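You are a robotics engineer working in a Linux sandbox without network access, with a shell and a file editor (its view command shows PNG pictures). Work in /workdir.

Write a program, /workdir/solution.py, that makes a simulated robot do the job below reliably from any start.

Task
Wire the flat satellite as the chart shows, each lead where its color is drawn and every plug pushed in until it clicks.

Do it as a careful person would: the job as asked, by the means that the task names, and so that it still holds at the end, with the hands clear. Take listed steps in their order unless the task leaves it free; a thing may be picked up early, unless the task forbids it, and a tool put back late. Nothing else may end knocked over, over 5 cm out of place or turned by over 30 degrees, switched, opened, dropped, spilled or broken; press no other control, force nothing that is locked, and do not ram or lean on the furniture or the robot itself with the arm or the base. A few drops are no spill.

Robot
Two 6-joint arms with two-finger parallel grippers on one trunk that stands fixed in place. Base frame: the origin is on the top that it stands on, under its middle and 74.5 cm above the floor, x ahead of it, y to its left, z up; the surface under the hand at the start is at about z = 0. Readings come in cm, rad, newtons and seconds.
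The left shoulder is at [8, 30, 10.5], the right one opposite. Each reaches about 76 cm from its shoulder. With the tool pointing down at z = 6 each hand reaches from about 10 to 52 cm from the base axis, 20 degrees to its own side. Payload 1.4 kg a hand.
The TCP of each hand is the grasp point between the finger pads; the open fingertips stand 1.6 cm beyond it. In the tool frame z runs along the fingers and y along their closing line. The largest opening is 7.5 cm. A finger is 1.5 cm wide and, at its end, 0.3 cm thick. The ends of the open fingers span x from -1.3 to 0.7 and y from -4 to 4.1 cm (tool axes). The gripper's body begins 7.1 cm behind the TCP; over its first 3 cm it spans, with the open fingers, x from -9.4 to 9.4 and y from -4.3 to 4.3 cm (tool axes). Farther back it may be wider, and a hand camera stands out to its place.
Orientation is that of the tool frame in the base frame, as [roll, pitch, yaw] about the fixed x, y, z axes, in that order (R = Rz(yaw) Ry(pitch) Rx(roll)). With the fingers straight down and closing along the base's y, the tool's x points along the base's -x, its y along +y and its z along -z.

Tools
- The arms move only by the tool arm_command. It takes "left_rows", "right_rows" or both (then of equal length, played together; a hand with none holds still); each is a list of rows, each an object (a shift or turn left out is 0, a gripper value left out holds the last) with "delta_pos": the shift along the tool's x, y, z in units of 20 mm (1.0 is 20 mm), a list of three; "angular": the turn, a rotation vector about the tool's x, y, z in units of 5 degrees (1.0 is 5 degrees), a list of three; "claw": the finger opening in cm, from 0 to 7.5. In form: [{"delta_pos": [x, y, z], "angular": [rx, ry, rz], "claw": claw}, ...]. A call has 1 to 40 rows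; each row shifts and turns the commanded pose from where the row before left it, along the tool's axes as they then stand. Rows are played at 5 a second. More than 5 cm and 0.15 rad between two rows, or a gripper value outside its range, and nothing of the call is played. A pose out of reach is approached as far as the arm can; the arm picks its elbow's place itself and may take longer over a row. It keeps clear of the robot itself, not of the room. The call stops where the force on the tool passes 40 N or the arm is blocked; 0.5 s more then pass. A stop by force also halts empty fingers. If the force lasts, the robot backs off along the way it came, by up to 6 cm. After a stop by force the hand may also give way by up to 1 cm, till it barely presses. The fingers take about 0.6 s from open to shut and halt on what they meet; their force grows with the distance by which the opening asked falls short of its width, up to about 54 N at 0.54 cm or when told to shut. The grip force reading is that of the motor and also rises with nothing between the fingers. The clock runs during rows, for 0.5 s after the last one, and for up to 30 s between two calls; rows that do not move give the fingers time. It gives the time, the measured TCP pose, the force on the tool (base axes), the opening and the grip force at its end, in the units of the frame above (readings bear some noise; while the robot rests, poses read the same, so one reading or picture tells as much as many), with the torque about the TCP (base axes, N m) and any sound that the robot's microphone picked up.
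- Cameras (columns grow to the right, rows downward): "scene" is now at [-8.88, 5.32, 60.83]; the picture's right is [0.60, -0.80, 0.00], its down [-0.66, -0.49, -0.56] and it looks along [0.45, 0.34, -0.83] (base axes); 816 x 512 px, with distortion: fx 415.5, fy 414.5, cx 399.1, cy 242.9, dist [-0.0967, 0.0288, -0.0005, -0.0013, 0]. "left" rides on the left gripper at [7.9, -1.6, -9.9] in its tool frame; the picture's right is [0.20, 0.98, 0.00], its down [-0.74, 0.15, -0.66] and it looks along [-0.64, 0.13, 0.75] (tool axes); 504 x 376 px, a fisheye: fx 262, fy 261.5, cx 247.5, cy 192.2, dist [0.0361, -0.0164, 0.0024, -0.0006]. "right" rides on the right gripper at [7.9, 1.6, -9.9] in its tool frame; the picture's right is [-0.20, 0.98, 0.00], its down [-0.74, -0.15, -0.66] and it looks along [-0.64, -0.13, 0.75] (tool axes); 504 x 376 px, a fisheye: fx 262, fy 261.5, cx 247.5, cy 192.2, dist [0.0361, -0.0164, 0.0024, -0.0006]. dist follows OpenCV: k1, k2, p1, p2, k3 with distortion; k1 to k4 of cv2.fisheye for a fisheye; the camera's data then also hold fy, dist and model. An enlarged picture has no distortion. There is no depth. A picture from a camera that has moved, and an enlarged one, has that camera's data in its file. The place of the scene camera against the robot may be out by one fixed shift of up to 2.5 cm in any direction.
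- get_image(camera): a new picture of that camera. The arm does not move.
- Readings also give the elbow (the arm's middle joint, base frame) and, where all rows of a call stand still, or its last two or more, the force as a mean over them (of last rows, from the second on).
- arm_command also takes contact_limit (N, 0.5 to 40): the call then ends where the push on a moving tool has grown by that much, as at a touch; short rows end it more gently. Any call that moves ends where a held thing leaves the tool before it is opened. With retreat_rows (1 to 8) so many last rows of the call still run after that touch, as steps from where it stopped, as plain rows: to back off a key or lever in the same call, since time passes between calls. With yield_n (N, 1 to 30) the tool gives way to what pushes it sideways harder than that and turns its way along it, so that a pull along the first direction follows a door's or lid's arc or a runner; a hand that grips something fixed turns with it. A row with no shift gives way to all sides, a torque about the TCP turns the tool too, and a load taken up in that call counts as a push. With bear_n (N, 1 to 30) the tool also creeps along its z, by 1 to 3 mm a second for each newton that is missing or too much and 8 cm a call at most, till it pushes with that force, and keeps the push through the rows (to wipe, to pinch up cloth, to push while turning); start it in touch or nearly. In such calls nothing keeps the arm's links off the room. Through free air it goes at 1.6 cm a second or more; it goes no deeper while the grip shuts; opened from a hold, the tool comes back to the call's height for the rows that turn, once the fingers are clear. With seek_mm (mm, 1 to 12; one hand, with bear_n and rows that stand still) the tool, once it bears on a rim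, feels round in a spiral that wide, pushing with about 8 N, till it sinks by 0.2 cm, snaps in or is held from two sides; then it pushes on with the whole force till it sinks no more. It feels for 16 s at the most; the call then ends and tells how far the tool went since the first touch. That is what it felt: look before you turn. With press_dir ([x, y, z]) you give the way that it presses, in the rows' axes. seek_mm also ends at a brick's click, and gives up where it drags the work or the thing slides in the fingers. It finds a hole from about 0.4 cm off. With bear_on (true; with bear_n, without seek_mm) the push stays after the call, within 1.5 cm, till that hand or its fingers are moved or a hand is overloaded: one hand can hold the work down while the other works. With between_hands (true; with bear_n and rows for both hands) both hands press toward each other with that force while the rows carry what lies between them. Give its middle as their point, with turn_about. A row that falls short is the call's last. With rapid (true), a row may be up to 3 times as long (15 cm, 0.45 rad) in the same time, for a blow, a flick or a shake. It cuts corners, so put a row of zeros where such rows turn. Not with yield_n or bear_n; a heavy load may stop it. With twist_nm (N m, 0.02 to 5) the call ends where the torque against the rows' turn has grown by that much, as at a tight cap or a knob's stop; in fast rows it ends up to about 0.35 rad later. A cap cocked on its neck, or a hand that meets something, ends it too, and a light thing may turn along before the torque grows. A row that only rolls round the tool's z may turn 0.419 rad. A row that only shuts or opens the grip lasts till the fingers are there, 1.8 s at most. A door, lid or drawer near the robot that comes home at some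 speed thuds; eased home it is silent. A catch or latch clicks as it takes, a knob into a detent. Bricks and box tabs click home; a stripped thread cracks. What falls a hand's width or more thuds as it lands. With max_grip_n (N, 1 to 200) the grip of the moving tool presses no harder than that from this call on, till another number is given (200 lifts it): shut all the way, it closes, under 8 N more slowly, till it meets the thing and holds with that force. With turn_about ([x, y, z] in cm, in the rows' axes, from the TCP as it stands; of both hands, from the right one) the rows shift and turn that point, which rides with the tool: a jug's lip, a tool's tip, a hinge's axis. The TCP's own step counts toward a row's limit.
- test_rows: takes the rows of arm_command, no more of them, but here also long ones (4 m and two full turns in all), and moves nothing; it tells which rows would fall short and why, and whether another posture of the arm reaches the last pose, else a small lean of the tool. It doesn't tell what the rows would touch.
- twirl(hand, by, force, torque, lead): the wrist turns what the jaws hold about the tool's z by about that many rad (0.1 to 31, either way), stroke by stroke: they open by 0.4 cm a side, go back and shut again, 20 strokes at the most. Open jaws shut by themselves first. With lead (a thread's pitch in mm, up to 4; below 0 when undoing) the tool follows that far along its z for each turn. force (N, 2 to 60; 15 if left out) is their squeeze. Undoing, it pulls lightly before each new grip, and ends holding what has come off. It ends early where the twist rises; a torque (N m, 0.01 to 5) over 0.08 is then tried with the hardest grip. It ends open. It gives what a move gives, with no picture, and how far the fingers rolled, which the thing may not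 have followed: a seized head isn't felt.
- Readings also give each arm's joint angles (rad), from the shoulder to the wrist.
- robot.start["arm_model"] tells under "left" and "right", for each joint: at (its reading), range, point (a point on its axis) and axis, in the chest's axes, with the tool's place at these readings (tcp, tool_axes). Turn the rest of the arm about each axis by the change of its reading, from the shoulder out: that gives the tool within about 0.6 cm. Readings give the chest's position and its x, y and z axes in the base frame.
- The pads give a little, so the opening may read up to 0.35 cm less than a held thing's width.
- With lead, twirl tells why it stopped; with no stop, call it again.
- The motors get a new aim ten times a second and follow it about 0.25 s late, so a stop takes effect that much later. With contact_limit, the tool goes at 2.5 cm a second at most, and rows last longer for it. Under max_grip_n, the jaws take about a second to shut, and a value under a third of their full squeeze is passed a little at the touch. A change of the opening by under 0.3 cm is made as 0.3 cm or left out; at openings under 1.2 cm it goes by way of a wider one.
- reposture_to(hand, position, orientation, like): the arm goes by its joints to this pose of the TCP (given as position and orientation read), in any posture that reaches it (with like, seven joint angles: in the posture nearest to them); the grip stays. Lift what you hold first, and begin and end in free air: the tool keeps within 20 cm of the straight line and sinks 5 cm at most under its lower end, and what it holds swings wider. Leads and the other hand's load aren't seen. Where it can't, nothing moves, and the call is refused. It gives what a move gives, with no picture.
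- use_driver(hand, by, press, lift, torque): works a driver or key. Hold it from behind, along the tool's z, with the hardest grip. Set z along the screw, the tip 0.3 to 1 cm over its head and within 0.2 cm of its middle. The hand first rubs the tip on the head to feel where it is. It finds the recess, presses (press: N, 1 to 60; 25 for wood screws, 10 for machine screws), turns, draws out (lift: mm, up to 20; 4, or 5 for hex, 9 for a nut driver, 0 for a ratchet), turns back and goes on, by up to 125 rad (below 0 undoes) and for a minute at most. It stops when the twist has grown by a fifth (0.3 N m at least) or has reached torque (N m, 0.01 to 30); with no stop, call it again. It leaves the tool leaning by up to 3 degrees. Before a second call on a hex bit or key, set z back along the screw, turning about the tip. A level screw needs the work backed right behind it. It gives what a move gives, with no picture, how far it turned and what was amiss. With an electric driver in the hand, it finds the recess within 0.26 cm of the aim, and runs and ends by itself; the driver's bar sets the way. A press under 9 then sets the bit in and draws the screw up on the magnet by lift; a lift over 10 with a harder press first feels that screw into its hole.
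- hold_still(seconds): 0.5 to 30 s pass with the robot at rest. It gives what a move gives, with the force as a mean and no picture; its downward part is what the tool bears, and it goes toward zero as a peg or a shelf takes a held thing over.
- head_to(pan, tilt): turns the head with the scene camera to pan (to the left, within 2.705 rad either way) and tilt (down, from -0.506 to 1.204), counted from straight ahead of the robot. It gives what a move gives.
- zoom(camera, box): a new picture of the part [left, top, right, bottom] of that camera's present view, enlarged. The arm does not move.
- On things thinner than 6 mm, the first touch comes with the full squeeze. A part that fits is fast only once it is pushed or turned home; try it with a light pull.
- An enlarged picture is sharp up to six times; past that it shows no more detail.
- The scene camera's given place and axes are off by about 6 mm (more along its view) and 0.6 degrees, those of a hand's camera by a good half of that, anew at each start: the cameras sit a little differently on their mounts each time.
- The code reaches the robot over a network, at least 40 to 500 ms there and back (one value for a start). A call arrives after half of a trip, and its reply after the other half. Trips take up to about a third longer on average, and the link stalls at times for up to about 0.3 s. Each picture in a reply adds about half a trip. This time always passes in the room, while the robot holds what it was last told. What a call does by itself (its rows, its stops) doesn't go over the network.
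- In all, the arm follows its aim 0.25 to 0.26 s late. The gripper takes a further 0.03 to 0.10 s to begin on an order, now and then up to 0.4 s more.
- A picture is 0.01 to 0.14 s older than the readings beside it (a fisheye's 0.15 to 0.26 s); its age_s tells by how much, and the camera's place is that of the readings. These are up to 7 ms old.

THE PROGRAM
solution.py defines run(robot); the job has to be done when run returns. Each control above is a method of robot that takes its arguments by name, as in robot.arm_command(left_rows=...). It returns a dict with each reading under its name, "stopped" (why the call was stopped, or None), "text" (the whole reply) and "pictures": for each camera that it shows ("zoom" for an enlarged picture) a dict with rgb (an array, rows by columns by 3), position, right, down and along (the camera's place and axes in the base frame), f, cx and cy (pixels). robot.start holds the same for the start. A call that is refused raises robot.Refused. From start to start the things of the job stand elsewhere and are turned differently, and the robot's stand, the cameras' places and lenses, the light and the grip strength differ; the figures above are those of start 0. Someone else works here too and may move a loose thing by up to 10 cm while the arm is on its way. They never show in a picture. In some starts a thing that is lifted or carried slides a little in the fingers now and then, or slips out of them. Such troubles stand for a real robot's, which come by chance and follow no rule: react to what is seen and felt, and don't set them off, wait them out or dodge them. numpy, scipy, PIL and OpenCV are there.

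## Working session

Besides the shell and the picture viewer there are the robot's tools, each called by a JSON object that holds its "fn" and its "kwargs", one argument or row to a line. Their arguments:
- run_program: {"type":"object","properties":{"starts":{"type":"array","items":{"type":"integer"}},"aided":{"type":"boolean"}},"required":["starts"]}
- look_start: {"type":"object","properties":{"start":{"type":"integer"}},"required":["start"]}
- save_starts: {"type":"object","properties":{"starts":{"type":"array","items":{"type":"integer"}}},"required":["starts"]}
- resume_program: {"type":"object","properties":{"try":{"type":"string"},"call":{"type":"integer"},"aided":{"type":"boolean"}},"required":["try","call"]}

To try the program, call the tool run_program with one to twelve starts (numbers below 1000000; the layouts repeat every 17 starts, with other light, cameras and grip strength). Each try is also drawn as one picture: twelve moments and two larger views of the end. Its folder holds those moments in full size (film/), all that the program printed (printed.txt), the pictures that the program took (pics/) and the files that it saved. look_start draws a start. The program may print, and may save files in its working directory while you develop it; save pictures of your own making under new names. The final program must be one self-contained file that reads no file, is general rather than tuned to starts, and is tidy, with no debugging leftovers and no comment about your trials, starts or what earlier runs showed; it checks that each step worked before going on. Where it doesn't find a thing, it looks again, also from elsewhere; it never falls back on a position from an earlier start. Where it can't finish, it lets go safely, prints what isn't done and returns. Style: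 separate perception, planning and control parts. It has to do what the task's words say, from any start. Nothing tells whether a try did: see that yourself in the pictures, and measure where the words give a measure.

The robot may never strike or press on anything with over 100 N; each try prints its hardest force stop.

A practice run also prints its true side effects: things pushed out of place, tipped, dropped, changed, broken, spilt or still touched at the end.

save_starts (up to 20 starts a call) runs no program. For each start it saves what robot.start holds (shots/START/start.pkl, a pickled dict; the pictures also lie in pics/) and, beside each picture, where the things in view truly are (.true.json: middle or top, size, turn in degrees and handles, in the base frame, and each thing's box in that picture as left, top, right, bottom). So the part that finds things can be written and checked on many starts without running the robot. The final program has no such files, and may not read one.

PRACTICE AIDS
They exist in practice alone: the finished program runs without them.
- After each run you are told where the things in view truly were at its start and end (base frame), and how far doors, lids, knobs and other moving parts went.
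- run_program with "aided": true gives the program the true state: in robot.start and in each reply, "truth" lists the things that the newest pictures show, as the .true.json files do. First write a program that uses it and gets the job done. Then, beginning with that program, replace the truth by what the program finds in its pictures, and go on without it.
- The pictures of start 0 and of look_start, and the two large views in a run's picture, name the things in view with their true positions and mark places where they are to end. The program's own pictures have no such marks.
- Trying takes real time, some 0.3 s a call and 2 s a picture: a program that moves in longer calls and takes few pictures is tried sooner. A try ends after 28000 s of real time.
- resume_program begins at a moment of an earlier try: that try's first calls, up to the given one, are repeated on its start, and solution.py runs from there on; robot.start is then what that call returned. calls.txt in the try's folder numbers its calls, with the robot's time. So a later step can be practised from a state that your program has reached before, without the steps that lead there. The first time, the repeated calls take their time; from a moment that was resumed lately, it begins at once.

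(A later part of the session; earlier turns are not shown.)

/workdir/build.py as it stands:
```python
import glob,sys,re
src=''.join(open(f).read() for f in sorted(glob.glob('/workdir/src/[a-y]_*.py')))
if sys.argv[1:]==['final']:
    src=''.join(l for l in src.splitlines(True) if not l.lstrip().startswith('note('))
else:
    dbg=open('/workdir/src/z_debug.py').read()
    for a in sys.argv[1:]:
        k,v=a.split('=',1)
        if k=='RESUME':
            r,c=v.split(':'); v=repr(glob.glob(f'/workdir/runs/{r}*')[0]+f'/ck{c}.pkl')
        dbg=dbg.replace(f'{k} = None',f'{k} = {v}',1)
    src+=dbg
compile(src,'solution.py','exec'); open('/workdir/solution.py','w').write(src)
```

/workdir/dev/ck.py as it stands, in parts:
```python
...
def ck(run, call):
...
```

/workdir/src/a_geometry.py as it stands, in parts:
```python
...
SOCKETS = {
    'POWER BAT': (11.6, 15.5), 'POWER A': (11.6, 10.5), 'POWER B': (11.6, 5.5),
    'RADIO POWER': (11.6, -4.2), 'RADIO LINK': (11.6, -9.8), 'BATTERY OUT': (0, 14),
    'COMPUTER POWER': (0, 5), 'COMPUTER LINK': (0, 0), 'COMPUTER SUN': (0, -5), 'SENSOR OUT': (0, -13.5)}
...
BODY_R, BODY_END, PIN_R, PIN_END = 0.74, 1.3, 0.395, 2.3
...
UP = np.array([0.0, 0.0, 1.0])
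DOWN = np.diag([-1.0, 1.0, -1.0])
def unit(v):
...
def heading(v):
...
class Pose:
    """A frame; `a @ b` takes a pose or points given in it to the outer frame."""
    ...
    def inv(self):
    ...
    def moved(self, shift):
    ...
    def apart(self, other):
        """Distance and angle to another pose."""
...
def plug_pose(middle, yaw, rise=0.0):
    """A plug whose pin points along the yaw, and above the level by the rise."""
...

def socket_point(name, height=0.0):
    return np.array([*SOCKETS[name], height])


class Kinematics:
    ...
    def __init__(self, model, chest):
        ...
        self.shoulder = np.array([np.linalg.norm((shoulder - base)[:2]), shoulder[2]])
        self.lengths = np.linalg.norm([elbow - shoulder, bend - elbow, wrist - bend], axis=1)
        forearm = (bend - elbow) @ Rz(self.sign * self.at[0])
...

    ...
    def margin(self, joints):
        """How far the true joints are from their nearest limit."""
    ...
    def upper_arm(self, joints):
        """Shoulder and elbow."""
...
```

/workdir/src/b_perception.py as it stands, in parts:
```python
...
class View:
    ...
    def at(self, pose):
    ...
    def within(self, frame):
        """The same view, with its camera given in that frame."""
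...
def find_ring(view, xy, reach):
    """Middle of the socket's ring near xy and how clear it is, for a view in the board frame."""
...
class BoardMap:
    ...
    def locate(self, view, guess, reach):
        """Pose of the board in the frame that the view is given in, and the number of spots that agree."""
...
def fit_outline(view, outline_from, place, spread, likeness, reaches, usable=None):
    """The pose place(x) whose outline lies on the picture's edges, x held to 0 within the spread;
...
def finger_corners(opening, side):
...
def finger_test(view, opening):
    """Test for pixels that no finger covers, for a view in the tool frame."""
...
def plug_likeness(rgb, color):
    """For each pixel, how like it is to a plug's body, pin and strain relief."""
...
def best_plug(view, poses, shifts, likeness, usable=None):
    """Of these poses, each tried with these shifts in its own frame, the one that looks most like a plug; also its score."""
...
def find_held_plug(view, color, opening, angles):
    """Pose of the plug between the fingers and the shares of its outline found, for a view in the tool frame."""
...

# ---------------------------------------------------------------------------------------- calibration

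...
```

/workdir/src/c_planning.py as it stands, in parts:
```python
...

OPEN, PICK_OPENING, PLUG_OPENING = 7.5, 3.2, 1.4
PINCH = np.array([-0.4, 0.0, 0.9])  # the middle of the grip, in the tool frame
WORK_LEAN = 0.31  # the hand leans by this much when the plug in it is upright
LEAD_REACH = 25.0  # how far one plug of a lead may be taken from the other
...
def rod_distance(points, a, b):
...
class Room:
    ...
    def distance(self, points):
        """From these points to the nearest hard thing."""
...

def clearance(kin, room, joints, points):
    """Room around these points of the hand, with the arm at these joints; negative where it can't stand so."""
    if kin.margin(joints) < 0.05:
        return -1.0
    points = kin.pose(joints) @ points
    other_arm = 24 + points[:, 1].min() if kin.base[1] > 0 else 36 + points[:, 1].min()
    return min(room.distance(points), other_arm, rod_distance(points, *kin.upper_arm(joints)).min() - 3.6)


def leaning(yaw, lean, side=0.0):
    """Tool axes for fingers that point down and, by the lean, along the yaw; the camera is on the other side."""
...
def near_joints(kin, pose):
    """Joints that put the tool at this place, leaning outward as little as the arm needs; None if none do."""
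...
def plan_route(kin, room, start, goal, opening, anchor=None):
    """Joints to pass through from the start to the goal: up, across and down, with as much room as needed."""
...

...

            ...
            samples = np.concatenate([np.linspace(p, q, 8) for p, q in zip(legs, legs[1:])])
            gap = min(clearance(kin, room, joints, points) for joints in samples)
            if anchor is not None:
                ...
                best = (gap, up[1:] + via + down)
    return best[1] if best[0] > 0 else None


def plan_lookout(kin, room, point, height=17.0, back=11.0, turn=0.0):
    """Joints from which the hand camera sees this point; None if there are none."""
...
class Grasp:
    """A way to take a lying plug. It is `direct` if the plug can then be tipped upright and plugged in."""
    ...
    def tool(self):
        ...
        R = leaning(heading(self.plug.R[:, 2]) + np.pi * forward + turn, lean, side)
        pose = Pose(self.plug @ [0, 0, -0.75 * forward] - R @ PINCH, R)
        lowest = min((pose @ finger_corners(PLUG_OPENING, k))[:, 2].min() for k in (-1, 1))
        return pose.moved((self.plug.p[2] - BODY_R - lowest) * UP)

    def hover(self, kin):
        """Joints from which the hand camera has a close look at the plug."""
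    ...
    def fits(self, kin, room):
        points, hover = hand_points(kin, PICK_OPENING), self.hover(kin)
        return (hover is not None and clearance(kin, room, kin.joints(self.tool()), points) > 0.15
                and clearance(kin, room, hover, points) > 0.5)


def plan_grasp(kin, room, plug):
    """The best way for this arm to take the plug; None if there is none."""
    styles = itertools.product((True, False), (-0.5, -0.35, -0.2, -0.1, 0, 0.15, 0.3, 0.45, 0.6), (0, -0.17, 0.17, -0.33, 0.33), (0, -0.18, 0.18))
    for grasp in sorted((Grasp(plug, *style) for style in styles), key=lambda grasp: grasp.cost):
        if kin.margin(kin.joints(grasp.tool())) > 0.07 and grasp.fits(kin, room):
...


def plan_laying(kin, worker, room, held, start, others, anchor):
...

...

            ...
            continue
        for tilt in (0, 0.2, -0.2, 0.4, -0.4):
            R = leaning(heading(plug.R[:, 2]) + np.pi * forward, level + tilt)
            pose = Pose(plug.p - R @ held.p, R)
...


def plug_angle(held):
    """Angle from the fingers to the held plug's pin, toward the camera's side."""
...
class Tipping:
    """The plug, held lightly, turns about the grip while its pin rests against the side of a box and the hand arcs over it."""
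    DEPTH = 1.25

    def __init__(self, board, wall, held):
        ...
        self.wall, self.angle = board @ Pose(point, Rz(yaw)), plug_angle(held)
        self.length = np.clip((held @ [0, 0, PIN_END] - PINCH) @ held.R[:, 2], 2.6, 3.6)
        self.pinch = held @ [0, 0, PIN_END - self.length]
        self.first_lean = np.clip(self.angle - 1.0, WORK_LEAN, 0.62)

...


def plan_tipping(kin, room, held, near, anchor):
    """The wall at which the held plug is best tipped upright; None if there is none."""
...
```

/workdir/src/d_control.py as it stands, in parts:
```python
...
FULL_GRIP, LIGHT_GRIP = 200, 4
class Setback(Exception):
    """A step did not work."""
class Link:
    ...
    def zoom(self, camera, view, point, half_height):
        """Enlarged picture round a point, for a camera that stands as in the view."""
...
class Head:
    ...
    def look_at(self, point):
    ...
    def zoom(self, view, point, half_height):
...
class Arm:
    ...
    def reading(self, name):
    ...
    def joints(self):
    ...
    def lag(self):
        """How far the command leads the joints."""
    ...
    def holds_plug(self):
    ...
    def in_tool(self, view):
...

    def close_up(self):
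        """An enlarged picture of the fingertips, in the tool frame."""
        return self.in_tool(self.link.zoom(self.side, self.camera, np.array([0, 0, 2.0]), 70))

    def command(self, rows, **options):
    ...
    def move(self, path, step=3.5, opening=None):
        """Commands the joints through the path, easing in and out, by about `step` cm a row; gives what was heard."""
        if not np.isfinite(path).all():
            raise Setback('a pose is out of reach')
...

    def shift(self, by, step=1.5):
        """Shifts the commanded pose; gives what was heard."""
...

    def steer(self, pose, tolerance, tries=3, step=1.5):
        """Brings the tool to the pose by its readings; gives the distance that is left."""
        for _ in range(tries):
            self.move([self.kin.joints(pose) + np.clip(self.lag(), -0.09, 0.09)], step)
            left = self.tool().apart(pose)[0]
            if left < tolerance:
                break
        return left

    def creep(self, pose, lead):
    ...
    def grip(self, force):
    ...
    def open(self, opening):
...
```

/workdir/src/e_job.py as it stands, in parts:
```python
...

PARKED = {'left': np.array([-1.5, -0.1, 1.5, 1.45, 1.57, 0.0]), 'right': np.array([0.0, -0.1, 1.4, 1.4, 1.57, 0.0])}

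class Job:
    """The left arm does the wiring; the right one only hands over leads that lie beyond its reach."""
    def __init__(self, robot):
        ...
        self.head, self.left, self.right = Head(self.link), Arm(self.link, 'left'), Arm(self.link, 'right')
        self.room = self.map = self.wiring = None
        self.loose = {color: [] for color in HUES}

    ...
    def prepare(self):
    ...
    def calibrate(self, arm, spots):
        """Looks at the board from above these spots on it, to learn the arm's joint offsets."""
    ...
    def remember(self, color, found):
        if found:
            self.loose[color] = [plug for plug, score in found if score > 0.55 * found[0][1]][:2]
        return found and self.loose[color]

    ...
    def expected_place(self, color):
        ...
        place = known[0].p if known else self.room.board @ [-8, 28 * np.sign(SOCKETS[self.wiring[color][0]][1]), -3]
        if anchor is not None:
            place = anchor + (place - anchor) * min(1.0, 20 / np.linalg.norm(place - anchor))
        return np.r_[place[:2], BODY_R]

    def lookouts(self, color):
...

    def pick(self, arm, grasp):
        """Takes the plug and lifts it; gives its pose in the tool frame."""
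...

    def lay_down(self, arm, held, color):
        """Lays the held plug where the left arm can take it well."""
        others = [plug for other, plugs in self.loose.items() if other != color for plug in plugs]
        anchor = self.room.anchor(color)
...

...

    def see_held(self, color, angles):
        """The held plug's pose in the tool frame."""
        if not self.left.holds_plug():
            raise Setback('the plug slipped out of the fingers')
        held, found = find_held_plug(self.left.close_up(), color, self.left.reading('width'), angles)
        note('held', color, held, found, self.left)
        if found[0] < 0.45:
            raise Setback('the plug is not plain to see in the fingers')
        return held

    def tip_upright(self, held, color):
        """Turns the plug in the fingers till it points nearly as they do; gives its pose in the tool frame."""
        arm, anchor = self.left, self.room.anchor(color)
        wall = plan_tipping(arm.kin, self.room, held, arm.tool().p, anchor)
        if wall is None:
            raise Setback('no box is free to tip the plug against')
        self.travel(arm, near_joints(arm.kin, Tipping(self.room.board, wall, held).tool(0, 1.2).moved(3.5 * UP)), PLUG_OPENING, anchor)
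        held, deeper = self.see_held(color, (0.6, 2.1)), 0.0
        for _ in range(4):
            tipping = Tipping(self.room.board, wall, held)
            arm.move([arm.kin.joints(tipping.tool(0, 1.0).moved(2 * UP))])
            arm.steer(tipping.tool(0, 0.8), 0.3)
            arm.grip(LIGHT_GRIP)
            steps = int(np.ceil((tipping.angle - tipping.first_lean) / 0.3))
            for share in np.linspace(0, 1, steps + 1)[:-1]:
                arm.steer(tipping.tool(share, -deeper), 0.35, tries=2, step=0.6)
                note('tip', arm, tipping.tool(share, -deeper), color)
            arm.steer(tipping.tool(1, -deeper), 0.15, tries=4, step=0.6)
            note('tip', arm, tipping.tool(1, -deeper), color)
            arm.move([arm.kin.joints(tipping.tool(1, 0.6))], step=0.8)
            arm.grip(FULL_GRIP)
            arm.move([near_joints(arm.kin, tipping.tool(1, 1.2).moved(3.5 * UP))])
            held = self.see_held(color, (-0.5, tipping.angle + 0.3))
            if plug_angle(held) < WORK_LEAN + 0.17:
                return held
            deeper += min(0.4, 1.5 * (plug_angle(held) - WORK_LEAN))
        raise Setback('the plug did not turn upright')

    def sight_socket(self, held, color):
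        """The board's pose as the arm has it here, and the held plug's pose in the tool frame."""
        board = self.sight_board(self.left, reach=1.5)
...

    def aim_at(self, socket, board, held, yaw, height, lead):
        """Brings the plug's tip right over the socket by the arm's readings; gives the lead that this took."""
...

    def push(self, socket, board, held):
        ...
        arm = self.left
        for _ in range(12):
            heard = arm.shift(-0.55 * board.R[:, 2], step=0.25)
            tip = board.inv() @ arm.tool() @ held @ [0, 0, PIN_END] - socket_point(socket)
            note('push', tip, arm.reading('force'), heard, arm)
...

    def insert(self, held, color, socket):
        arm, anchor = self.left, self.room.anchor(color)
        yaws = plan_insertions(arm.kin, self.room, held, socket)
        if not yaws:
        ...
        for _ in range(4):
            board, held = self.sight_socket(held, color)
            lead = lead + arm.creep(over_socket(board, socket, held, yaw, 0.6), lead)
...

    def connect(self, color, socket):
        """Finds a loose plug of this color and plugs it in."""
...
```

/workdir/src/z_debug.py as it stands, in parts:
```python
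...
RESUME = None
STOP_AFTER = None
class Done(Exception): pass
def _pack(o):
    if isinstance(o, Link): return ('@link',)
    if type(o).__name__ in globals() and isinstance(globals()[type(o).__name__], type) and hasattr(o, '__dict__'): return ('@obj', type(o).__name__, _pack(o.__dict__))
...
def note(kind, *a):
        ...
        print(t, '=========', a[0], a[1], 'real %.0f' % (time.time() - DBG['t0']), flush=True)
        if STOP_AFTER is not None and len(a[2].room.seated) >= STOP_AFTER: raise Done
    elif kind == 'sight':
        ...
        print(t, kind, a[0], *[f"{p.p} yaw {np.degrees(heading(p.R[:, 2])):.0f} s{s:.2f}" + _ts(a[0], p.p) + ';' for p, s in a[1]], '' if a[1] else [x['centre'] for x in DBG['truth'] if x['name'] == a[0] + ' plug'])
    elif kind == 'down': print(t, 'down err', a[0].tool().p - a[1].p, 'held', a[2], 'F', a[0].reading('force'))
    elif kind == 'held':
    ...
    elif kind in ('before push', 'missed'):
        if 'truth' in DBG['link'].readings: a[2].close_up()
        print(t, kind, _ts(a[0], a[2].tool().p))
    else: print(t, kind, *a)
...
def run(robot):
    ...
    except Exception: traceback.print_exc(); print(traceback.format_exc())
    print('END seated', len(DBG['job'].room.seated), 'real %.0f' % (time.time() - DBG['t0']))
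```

```bash
cd /workdir && cp -r src src_016 && python3 - <<'E'
import re
def sub(f,a,b,n=1):
    s=open(f).read(); assert a in s,(f,a); open(f,'w').write(s.replace(a,b,n))
P='src/c_planning.py'; B='src/b_perception.py'; C='src/d_control.py'; J='src/e_job.py'
sub(P,'''OPEN, PICK_OPENING, PLUG_OPENING = 7.5, 3.2, 1.4
PINCH = np.array([-0.4, 0.0, 0.9])  # the middle of the grip, in the tool frame
''','''OPEN, PICK_OPENING, PLUG_OPENING = 7.5, 2.7, 1.4
PIVOT = np.array([0.0, 0.0, -1.0])  # the point that a lightly held plug turns about, in the plug frame
PINCH = np.array([-0.15, 0.0, 0.8])  # where that point is to lie between the pads, in the tool frame
''')
sub(P,'''def clearance(kin, room, joints, points):
    """Room around these points of the hand, with the arm at these joints; negative where it can't stand so."""
    if kin.margin(joints) < 0.05:
        return -1.0
    points = kin.pose(joints) @ points
    other_arm = 24 + points[:, 1].min() if kin.base[1] > 0 else 36 + points[:, 1].min()
    return min(room.distance(points), other_arm, rod_distance(points, *kin.upper_arm(joints)).min() - 3.6)
''','''def hand_gap(kin, room, joints, points):
    """Room around these points of the hand, with the arm at these joints."""
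    points = kin.pose(joints) @ points
    right_side = points[:, 1].min() + (24 if kin.base[1] > 0 else 36)
    return min(room.distance(points), right_side, rod_distance(points, *kin.upper_arm(joints)).min() - 3.6)


def clearance(kin, room, joints, points):
    """The same, but negative where the joints are near their limits."""
    return hand_gap(kin, room, joints, points) if kin.margin(joints) > 0.05 else -1.0
''')
sub(P,"gap = min(clearance(kin, room, joints, points) for joints in samples)","gap = min(hand_gap(kin, room, joints, points) for joints in samples)")
sub(P,'''            if anchor is not None:
                gap = min(gap, LEAD_REACH + 6 - max(np.linalg.norm(kin.pose(joints).p - anchor) for joints in samples))
''','''            if anchor is not None:
                spans = [np.linalg.norm(kin.pose(joints).p - anchor) for joints in samples]
                gap = min(gap, max(LEAD_REACH + 6, spans[0] + 2.1, spans[-1] + 2.1) - max(spans))
''')
sub(P,"    return best[1] if best[0] > 0 else None\n\n\ndef plan_lookout","    return best[1] if best[0] > min(0.1, *(hand_gap(kin, room, joints, points) for joints in (start, goal))) - 0.1 else None\n\n\ndef plan_lookout")
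sub(P,'''        pose = Pose(self.plug @ [0, 0, -0.75 * forward] - R @ PINCH, R)
        lowest = min((pose @ finger_corners(PLUG_OPENING, k))[:, 2].min() for k in (-1, 1))
        return pose.moved((self.plug.p[2] - BODY_R - lowest) * UP)
''','''        pose = Pose(self.plug @ (PIVOT * forward) - R @ PINCH, R)
        lowest = min((pose @ finger_corners(PLUG_OPENING, k))[:, 2].min() for k in (-1, 1))
        return pose.moved(max(0.0, underside(self.plug) - lowest) * UP)
''')
sub(P,"clearance(kin, room, kin.joints(self.tool()), points) > 0.15","clearance(kin, room, kin.joints(self.tool()), points) > 0.0")
sub(P,"(0, -0.17, 0.17, -0.33, 0.33), (0, -0.18, 0.18))","(0, -0.17, 0.17, -0.33, 0.33),\n                               (0, -0.18, 0.18, -0.35, 0.35))")
sub(P,'''        self.length = np.clip((held @ [0, 0, PIN_END] - PINCH) @ held.R[:, 2], 2.6, 3.6)
        self.pinch = held @ [0, 0, PIN_END - self.length]
''','''        self.pinch = held @ [0, 0, PIN_END - self.LENGTH]
''')
s=open(P).read().replace('self.length','self.LENGTH').replace('    DEPTH = 1.25\n','    LENGTH, DEPTH = 3.15, 1.25  # from the grip to the tip, and from the lid down to the tip\n'); open(P,'w').write(s)
sub(P,"R = leaning(heading(plug.R[:, 2]) + np.pi * forward, level + tilt)","R = leaning(heading(plug.R[:, 2]) + np.pi * forward, np.clip(level + tilt, -0.6, 0.6))")
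sub(P,"for tilt in (0, 0.2, -0.2, 0.4, -0.4):","for tilt in (0, 0.2, -0.2, 0.4, -0.4, 0.8, 1.2):")
sub('src/a_geometry.py','''def socket_point(''','''def underside(plug):
    """Height of a plug's lowest point."""
    rise = plug.R[2, 2]
    rims = ((PIN_END, PIN_R), (BODY_END, BODY_R), (-BODY_END, BODY_R))
    return plug.p[2] + min(z * rise - radius * np.sqrt(1 - rise ** 2) for z, radius in rims)


def socket_point(''')
sub(B,'''# ---------------------------------------------------------------------------------------- calibration''','''def refine_plug(view, color, guess, usable):
    """Exact pose of a lying plug in an enlarged picture, and the shares of its outline found."""
    likeness, yaw, ray = plug_likeness(view.rgb, color), heading(guess.R[:, 2]), unit(guess.p - view.pose.p)
    shifts = np.array([(0, y, z) for y in np.arange(-0.45, 0.46, 0.15) for z in np.arange(-0.6, 0.61, 0.2)])
    poses = [plug_pose(guess.p + depth * ray, yaw + turn, rise) for depth in (-0.6, 0.6) for turn in (-0.15, 0, 0.15) for rise in (0.3, 0, -0.3, -0.6)]
    first, _ = best_plug(view, poses, shifts, likeness, usable)
    yaw, rise = heading(first.R[:, 2]), np.arcsin(first.R[2, 2])
    return fit_outline(view, plug_outline, lambda x: plug_pose(first.p + x[:3], yaw + x[3], rise + x[4]),
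                       np.array([0.7, 0.7, 0.7, 0.2, 0.3]), likeness, (0.3, 0.2, 0.12, 0.07), usable)


def look_into_socket(view, socket, color):
    """How plainly the socket's bare ring shows, and how plainly a plug stands in it, for a view in the board frame."""
    upright = Pose(socket_point(socket, BODY_END), DOWN)
    shifts = np.array(list(itertools.product((-0.15, 0, 0.15), repeat=3)))
    return find_ring(view, SOCKETS[socket], 0.3)[1], best_plug(view, [upright], shifts, plug_likeness(view.rgb, color))[1]


# ---------------------------------------------------------------------------------------- calibration''')
sub(C,'''    def close_up(self):
        """An enlarged picture of the fingertips, in the tool frame."""
        return self.in_tool(self.link.zoom(self.side, self.camera, np.array([0, 0, 2.0]), 70))
''','''    def close_up(self, point=(0, 0, 2.0)):
        """An enlarged picture round a point near the fingertips, in the tool frame."""
        return self.in_tool(self.link.zoom(self.side, self.camera, point, 70))
''')
sub(C,'''    def steer(self, pose, tolerance, tries=3, step=1.5):
        """Brings the tool to the pose by its readings; gives the distance that is left."""
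        for _ in range(tries):
            self.move([self.kin.joints(pose) + np.clip(self.lag(), -0.09, 0.09)], step)
            left = self.tool().apart(pose)[0]
            if left < tolerance:
                break
        return left
''','''    def follow(self, poses, step):
        """Takes the tool through the poses, leading the joints by as much as they trail now."""
        lead = np.clip(self.lag(), -0.12, 0.12)
        self.move([self.kin.joints(pose) + lead for pose in poses], step)

    def steer(self, pose, tolerance, tries=3, step=1.5):
        """Brings the tool to the pose by its readings."""
        for _ in range(tries):
            self.follow([pose], step)
            if self.tool().apart(pose)[0] < tolerance:
                break
''')
sub(J,"'left': np.array([-1.5, -0.1, 1.5, 1.45, 1.57, 0.0])","'left': np.array([-1.5, -0.1, 1.5, 1.35, 1.57, 0.0])")
sub(J,"'right': np.array([0.0, -0.1, 1.4, 1.4, 1.57, 0.0])","'right': np.array([0.0, -0.1, 1.4, 1.35, 1.57, 0.0])")
sub(J,"self.room = self.map = self.wiring = None","self.room = self.map = self.wiring = self.held = None")
sub(J,"if score > 0.55 * found[0][1]][:2]","if score > 0.55 * found[0][1]][:2 if self.room.anchor(color) is None else 1]")
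s=open(J).read()
a=s.index('    def pick(self'); b=s.index('    def lay_down(')
s=s[:a]+'''    def pick(self, arm, grasp, color):
        """Takes the plug and lifts it."""
        arm.move([arm.kin.joints(grasp.tool() @ Pose([0, 0, -2.4]))], opening=PICK_OPENING)
        tool = arm.tool()
        view = arm.close_up(tool.inv() @ grasp.plug.p)
        plug, found = refine_plug(view.at(tool @ view.pose), color, grasp.plug, finger_test(view, arm.reading('width')))
        note('refine', color, plug, grasp.plug, found)
        if found[0] < 0.5:
            raise Setback(f'the {color} plug is not under the fingers')
        pose = Grasp(plug, *grasp.style).tool()
        arm.steer(pose @ Pose([0, 0, -1.5]), 0.25)
        arm.steer(pose.moved(-0.1 * UP), 0.4, tries=2, step=0.8)
        self.held = arm.tool().inv() @ plug
        note('down', arm, pose, self.held)
        arm.grip(FULL_GRIP)
        if arm.holds_plug():
            arm.move([grasp.hover(arm.kin)], step=1.5)
        if not arm.holds_plug():
            raise Setback('the fingers missed the plug')

'''+s[b:]
s=s.replace('''    def lay_down(self, arm, held, color):
        """Lays the held plug where the left arm can take it well."""
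''','''    def lay_down(self, arm, color):
        """Lays the held plug where the left arm can take it well."""
        held = self.held
''')
a=s.index('    def see_held(self'); b=s.index('    def aim_at(')
s=s[:a]+'''    def see_held(self, color, angles):
        """Measures the held plug's pose in the tool frame."""
        if not self.left.holds_plug():
            raise Setback('the plug slipped out of the fingers')
        held, found = find_held_plug(self.left.close_up(), color, self.left.reading('width'), angles)
        note('held', color, held, found, self.left)
        if found[0] < 0.45:
            raise Setback('the plug is not plain to see in the fingers')
        self.held = held

    def tip_once(self, tipping, deeper):
        arm = self.left
        arm.move([arm.kin.joints(tipping.tool(0, 1.0).moved(2 * UP))])
        arm.steer(tipping.tool(0, 0.7), 0.35, tries=2)
        arm.grip(LIGHT_GRIP)
        for shares in ((0, 0.15, 0.3), (0.45, 0.6), (0.8, 1.0), (1.0,), (1.0,)):
            arm.follow([tipping.tool(share, -deeper) for share in shares], step=0.7)
            note('tip', arm, tipping.tool(shares[-1], -deeper))
            if (arm.tool().p - tipping.tool(1, -deeper).p) @ tipping.wall.R[:, 0] < 0.15 and shares[-1] == 1:
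                break
        arm.move([arm.kin.joints(tipping.tool(1, 0.6))], step=0.8)
        arm.grip(FULL_GRIP)
        arm.move([near_joints(arm.kin, tipping.tool(1, 1.2).moved(3.5 * UP))])

    def tip_upright(self, color):
        """Turns the plug in the fingers till it points nearly as they do."""
        arm, anchor = self.left, self.room.anchor(color)
        wall = plan_tipping(arm.kin, self.room, self.held, arm.tool().p, anchor)
        if wall is None:
            raise Setback('no box is free to tip the plug against')
        self.travel(arm, near_joints(arm.kin, Tipping(self.room.board, wall, self.held).tool(0, 1.2).moved(3.5 * UP)), PLUG_OPENING, anchor)
        self.see_held(color, (0.5, 2.1))
        deeper = 0.0
        for _ in range(3):
            tipping = Tipping(self.room.board, wall, self.held)
            self.tip_once(tipping, deeper)
            self.see_held(color, (-0.5, tipping.angle + 0.3))
            angle = plug_angle(self.held)
            if angle < WORK_LEAN + 0.25:
                return
            deeper += min(0.4, 1.5 * (angle - WORK_LEAN))
        raise Setback('the plug did not turn upright')

    def sight_socket(self, color):
        """The board's pose as the arm has it here, and the held plug's pose in the tool frame."""
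        board = self.sight_board(self.left, reach=1.5)
        if board is None:
            raise Setback('the lids are not plain to see')
        self.see_held(color, plug_angle(self.held) + np.array([-0.3, 0.3]))
        return self.left.tool() @ board, self.held

'''+s[b:]
s=s.replace('''        for _ in range(12):
            heard = arm.shift(-0.55 * board.R[:, 2], step=0.25)
''','''        for depth in (1.1, 0.8, 0.7, 0.7, 0.7, 0.7, 0.7, 0.7):
            heard = arm.shift(-depth * board.R[:, 2], step=0.3)
''')
s=s.replace('''    def insert(self, held, color, socket):
        arm, anchor = self.left, self.room.anchor(color)
''','''    def insert(self, color, socket):
        arm, held, anchor = self.left, self.held, self.room.anchor(color)
''').replace("self.sight_socket(held, color)","self.sight_socket(color)")
a=s.index('    def connect(self')
s=s[:a]+'''    # ------------------------------------------------------------------------------------------ the whole job

    def empty_sockets(self, color):
        return [socket for socket in self.wiring[color] if socket not in self.room.seated]

    def connect(self, color):
        """Finds a loose plug of this color and plugs it into the nearest of its sockets."""
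        for _ in range(4):
            arm, grasp = self.find(color)
            note('grasp', arm.side, grasp.style, grasp.plug.p)
            if arm is self.right:
                self.park(self.left)
                if not arm.sights:
                    self.calibrate(arm, [(0, -14), (-3, -10), (6, -12)])
            grasp = self.close_in(arm, grasp, color)
            self.pick(arm, grasp, color)
            self.loose[color] = [plug for plug in self.loose[color] if plug is not grasp.plug] or self.loose[color]
            if arm is self.left and grasp.direct:
                socket = min(self.empty_sockets(color), key=lambda name: np.linalg.norm(self.room.board @ socket_point(name) - grasp.plug.p))
                self.tip_upright(color)
                self.insert(color, socket)
                print(f'The {color} plug clicked into {socket}.')
                return
            self.lay_down(arm, color)
            self.park(self.right)
        raise Setback(f'the {color} plug does not come to lie well')

    def recover(self, color):
        """Sets down what a hand holds, and lifts the hands."""
        for arm in (self.right, self.left):
            try:
                if arm.holds_plug():
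                    arm.grip(FULL_GRIP)
                    self.lay_down(arm, color)
            except Setback as setback:
                print(f'While setting the plug down: {setback}.')
            try:
                if arm.reading('width') < PICK_OPENING - 0.3:
                    arm.open(PICK_OPENING)
                if arm.tool().p[2] < 10:
                    arm.move([near_joints(arm.kin, arm.tool().moved(4 * UP))])
                self.park(self.right)
            except Setback as setback:
                print(f'While lifting the hand: {setback}.')

    def inspect(self):
        """Takes the hands away and looks which sockets hold their plugs."""
        self.park(self.right)
        self.park(self.left)
        middle = self.room.board @ [5, 0, 0]
        view = self.head.zoom(self.head.look_at(middle), middle, 85)
        board, spots = self.map.locate(view, self.room.board, 4.0)
        if spots < 10:
            raise Setback('the lids are not plain to see')
        for color, sockets in self.wiring.items():
            for socket in sockets:
                ring, plug = look_into_socket(view.within(board), socket, color)
                note('inspect', socket, socket in self.room.seated, 'ring %.2f plug %.2f' % (ring, plug))

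    def wire(self):
        order = sorted(self.wiring, key=lambda color: abs(sum(SOCKETS[name][1] for name in self.wiring[color])))
        for _ in range(2):
            for color in order:
                for _ in range(5):
                    if not self.empty_sockets(color):
                        break
                    try:
                        note('begin', color, self.empty_sockets(color), self)
                        self.connect(color)
                    except Setback as setback:
                        print(f'With the {color} lead: {setback}.')
                        self.recover(color)
            self.inspect()
            if len(self.room.seated) == len(SOCKETS):
                break


def run(robot):
    job = Job(robot)
    try:
        job.prepare()
        job.wire()
    except Setback as setback:
        print(f'Not done: {setback}')
'''
open(J,'w').write(s)
Z='src/z_debug.py'
sub(Z,"'held', a[2], 'F', a[0].reading('force'))","'held', a[2].p, 'th %.0f' % np.degrees(plug_angle(a[2])), 'F', a[0].reading('force'))\n    elif kind == 'refine': print(t, 'refine', a[1].p, 'd', a[1].p - a[2].p, 'yaw %.0f rise %.0f' % (np.degrees(heading(a[1].R[:, 2])), np.degrees(np.arcsin(a[1].R[2, 2]))), a[3], _ts(a[0], a[1].p))")
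sub(Z,"        if 'truth' in DBG['link'].readings: a[2].close_up()\n","")
sub(Z,"    print('END seated'","    print('\\n' * 3 + 'END seated'")
sub(C,"        if not np.isfinite(path).all():","        if any(joints is None or np.isnan(joints).any() for joints in path):")
E
python3 build.py && cd dev && python3 - <<'E'
from ck import *
import time
# try the close fit on the existing hover pictures
j=ck('016_start1',62); a=j.left
t=time.time(); g=plan_grasp(a.kin,j.room,j.loose['yellow'][0]); print(g and g.style,time.time()-t)
print(plan_route(a.kin,j.room,a.joints(),PARKED['left'],OPEN))
E
```

```text
(True, -0.1, 0.17, -0.18) 0.026537179946899414
[array([-1.5 , -0.1 ,  1.5 ,  1.35,  1.57,  0.  ])]
```

```bash
cd /workdir && python3 - <<'E'
Z='src/z_debug.py'; s=open(Z).read()
s=s.replace("STOP_AFTER = None\n","STOP_AFTER = None\nMAX_REAL = None\nMAX_BEGINS = None\n")
s=s.replace("        if STOP_AFTER is not None and","        DBG['begins'] = DBG.get('begins', 0) + 1\n        if MAX_REAL and time.time() - DBG['t0'] > MAX_REAL or MAX_BEGINS and DBG['begins'] > MAX_BEGINS + len(a[2].room.seated): raise Done\n        if STOP_AFTER is not None and")
open(Z,'w').write(s)
E
python3 build.py MAX_REAL=2400 MAX_BEGINS=5
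```

```text
(no output)
```

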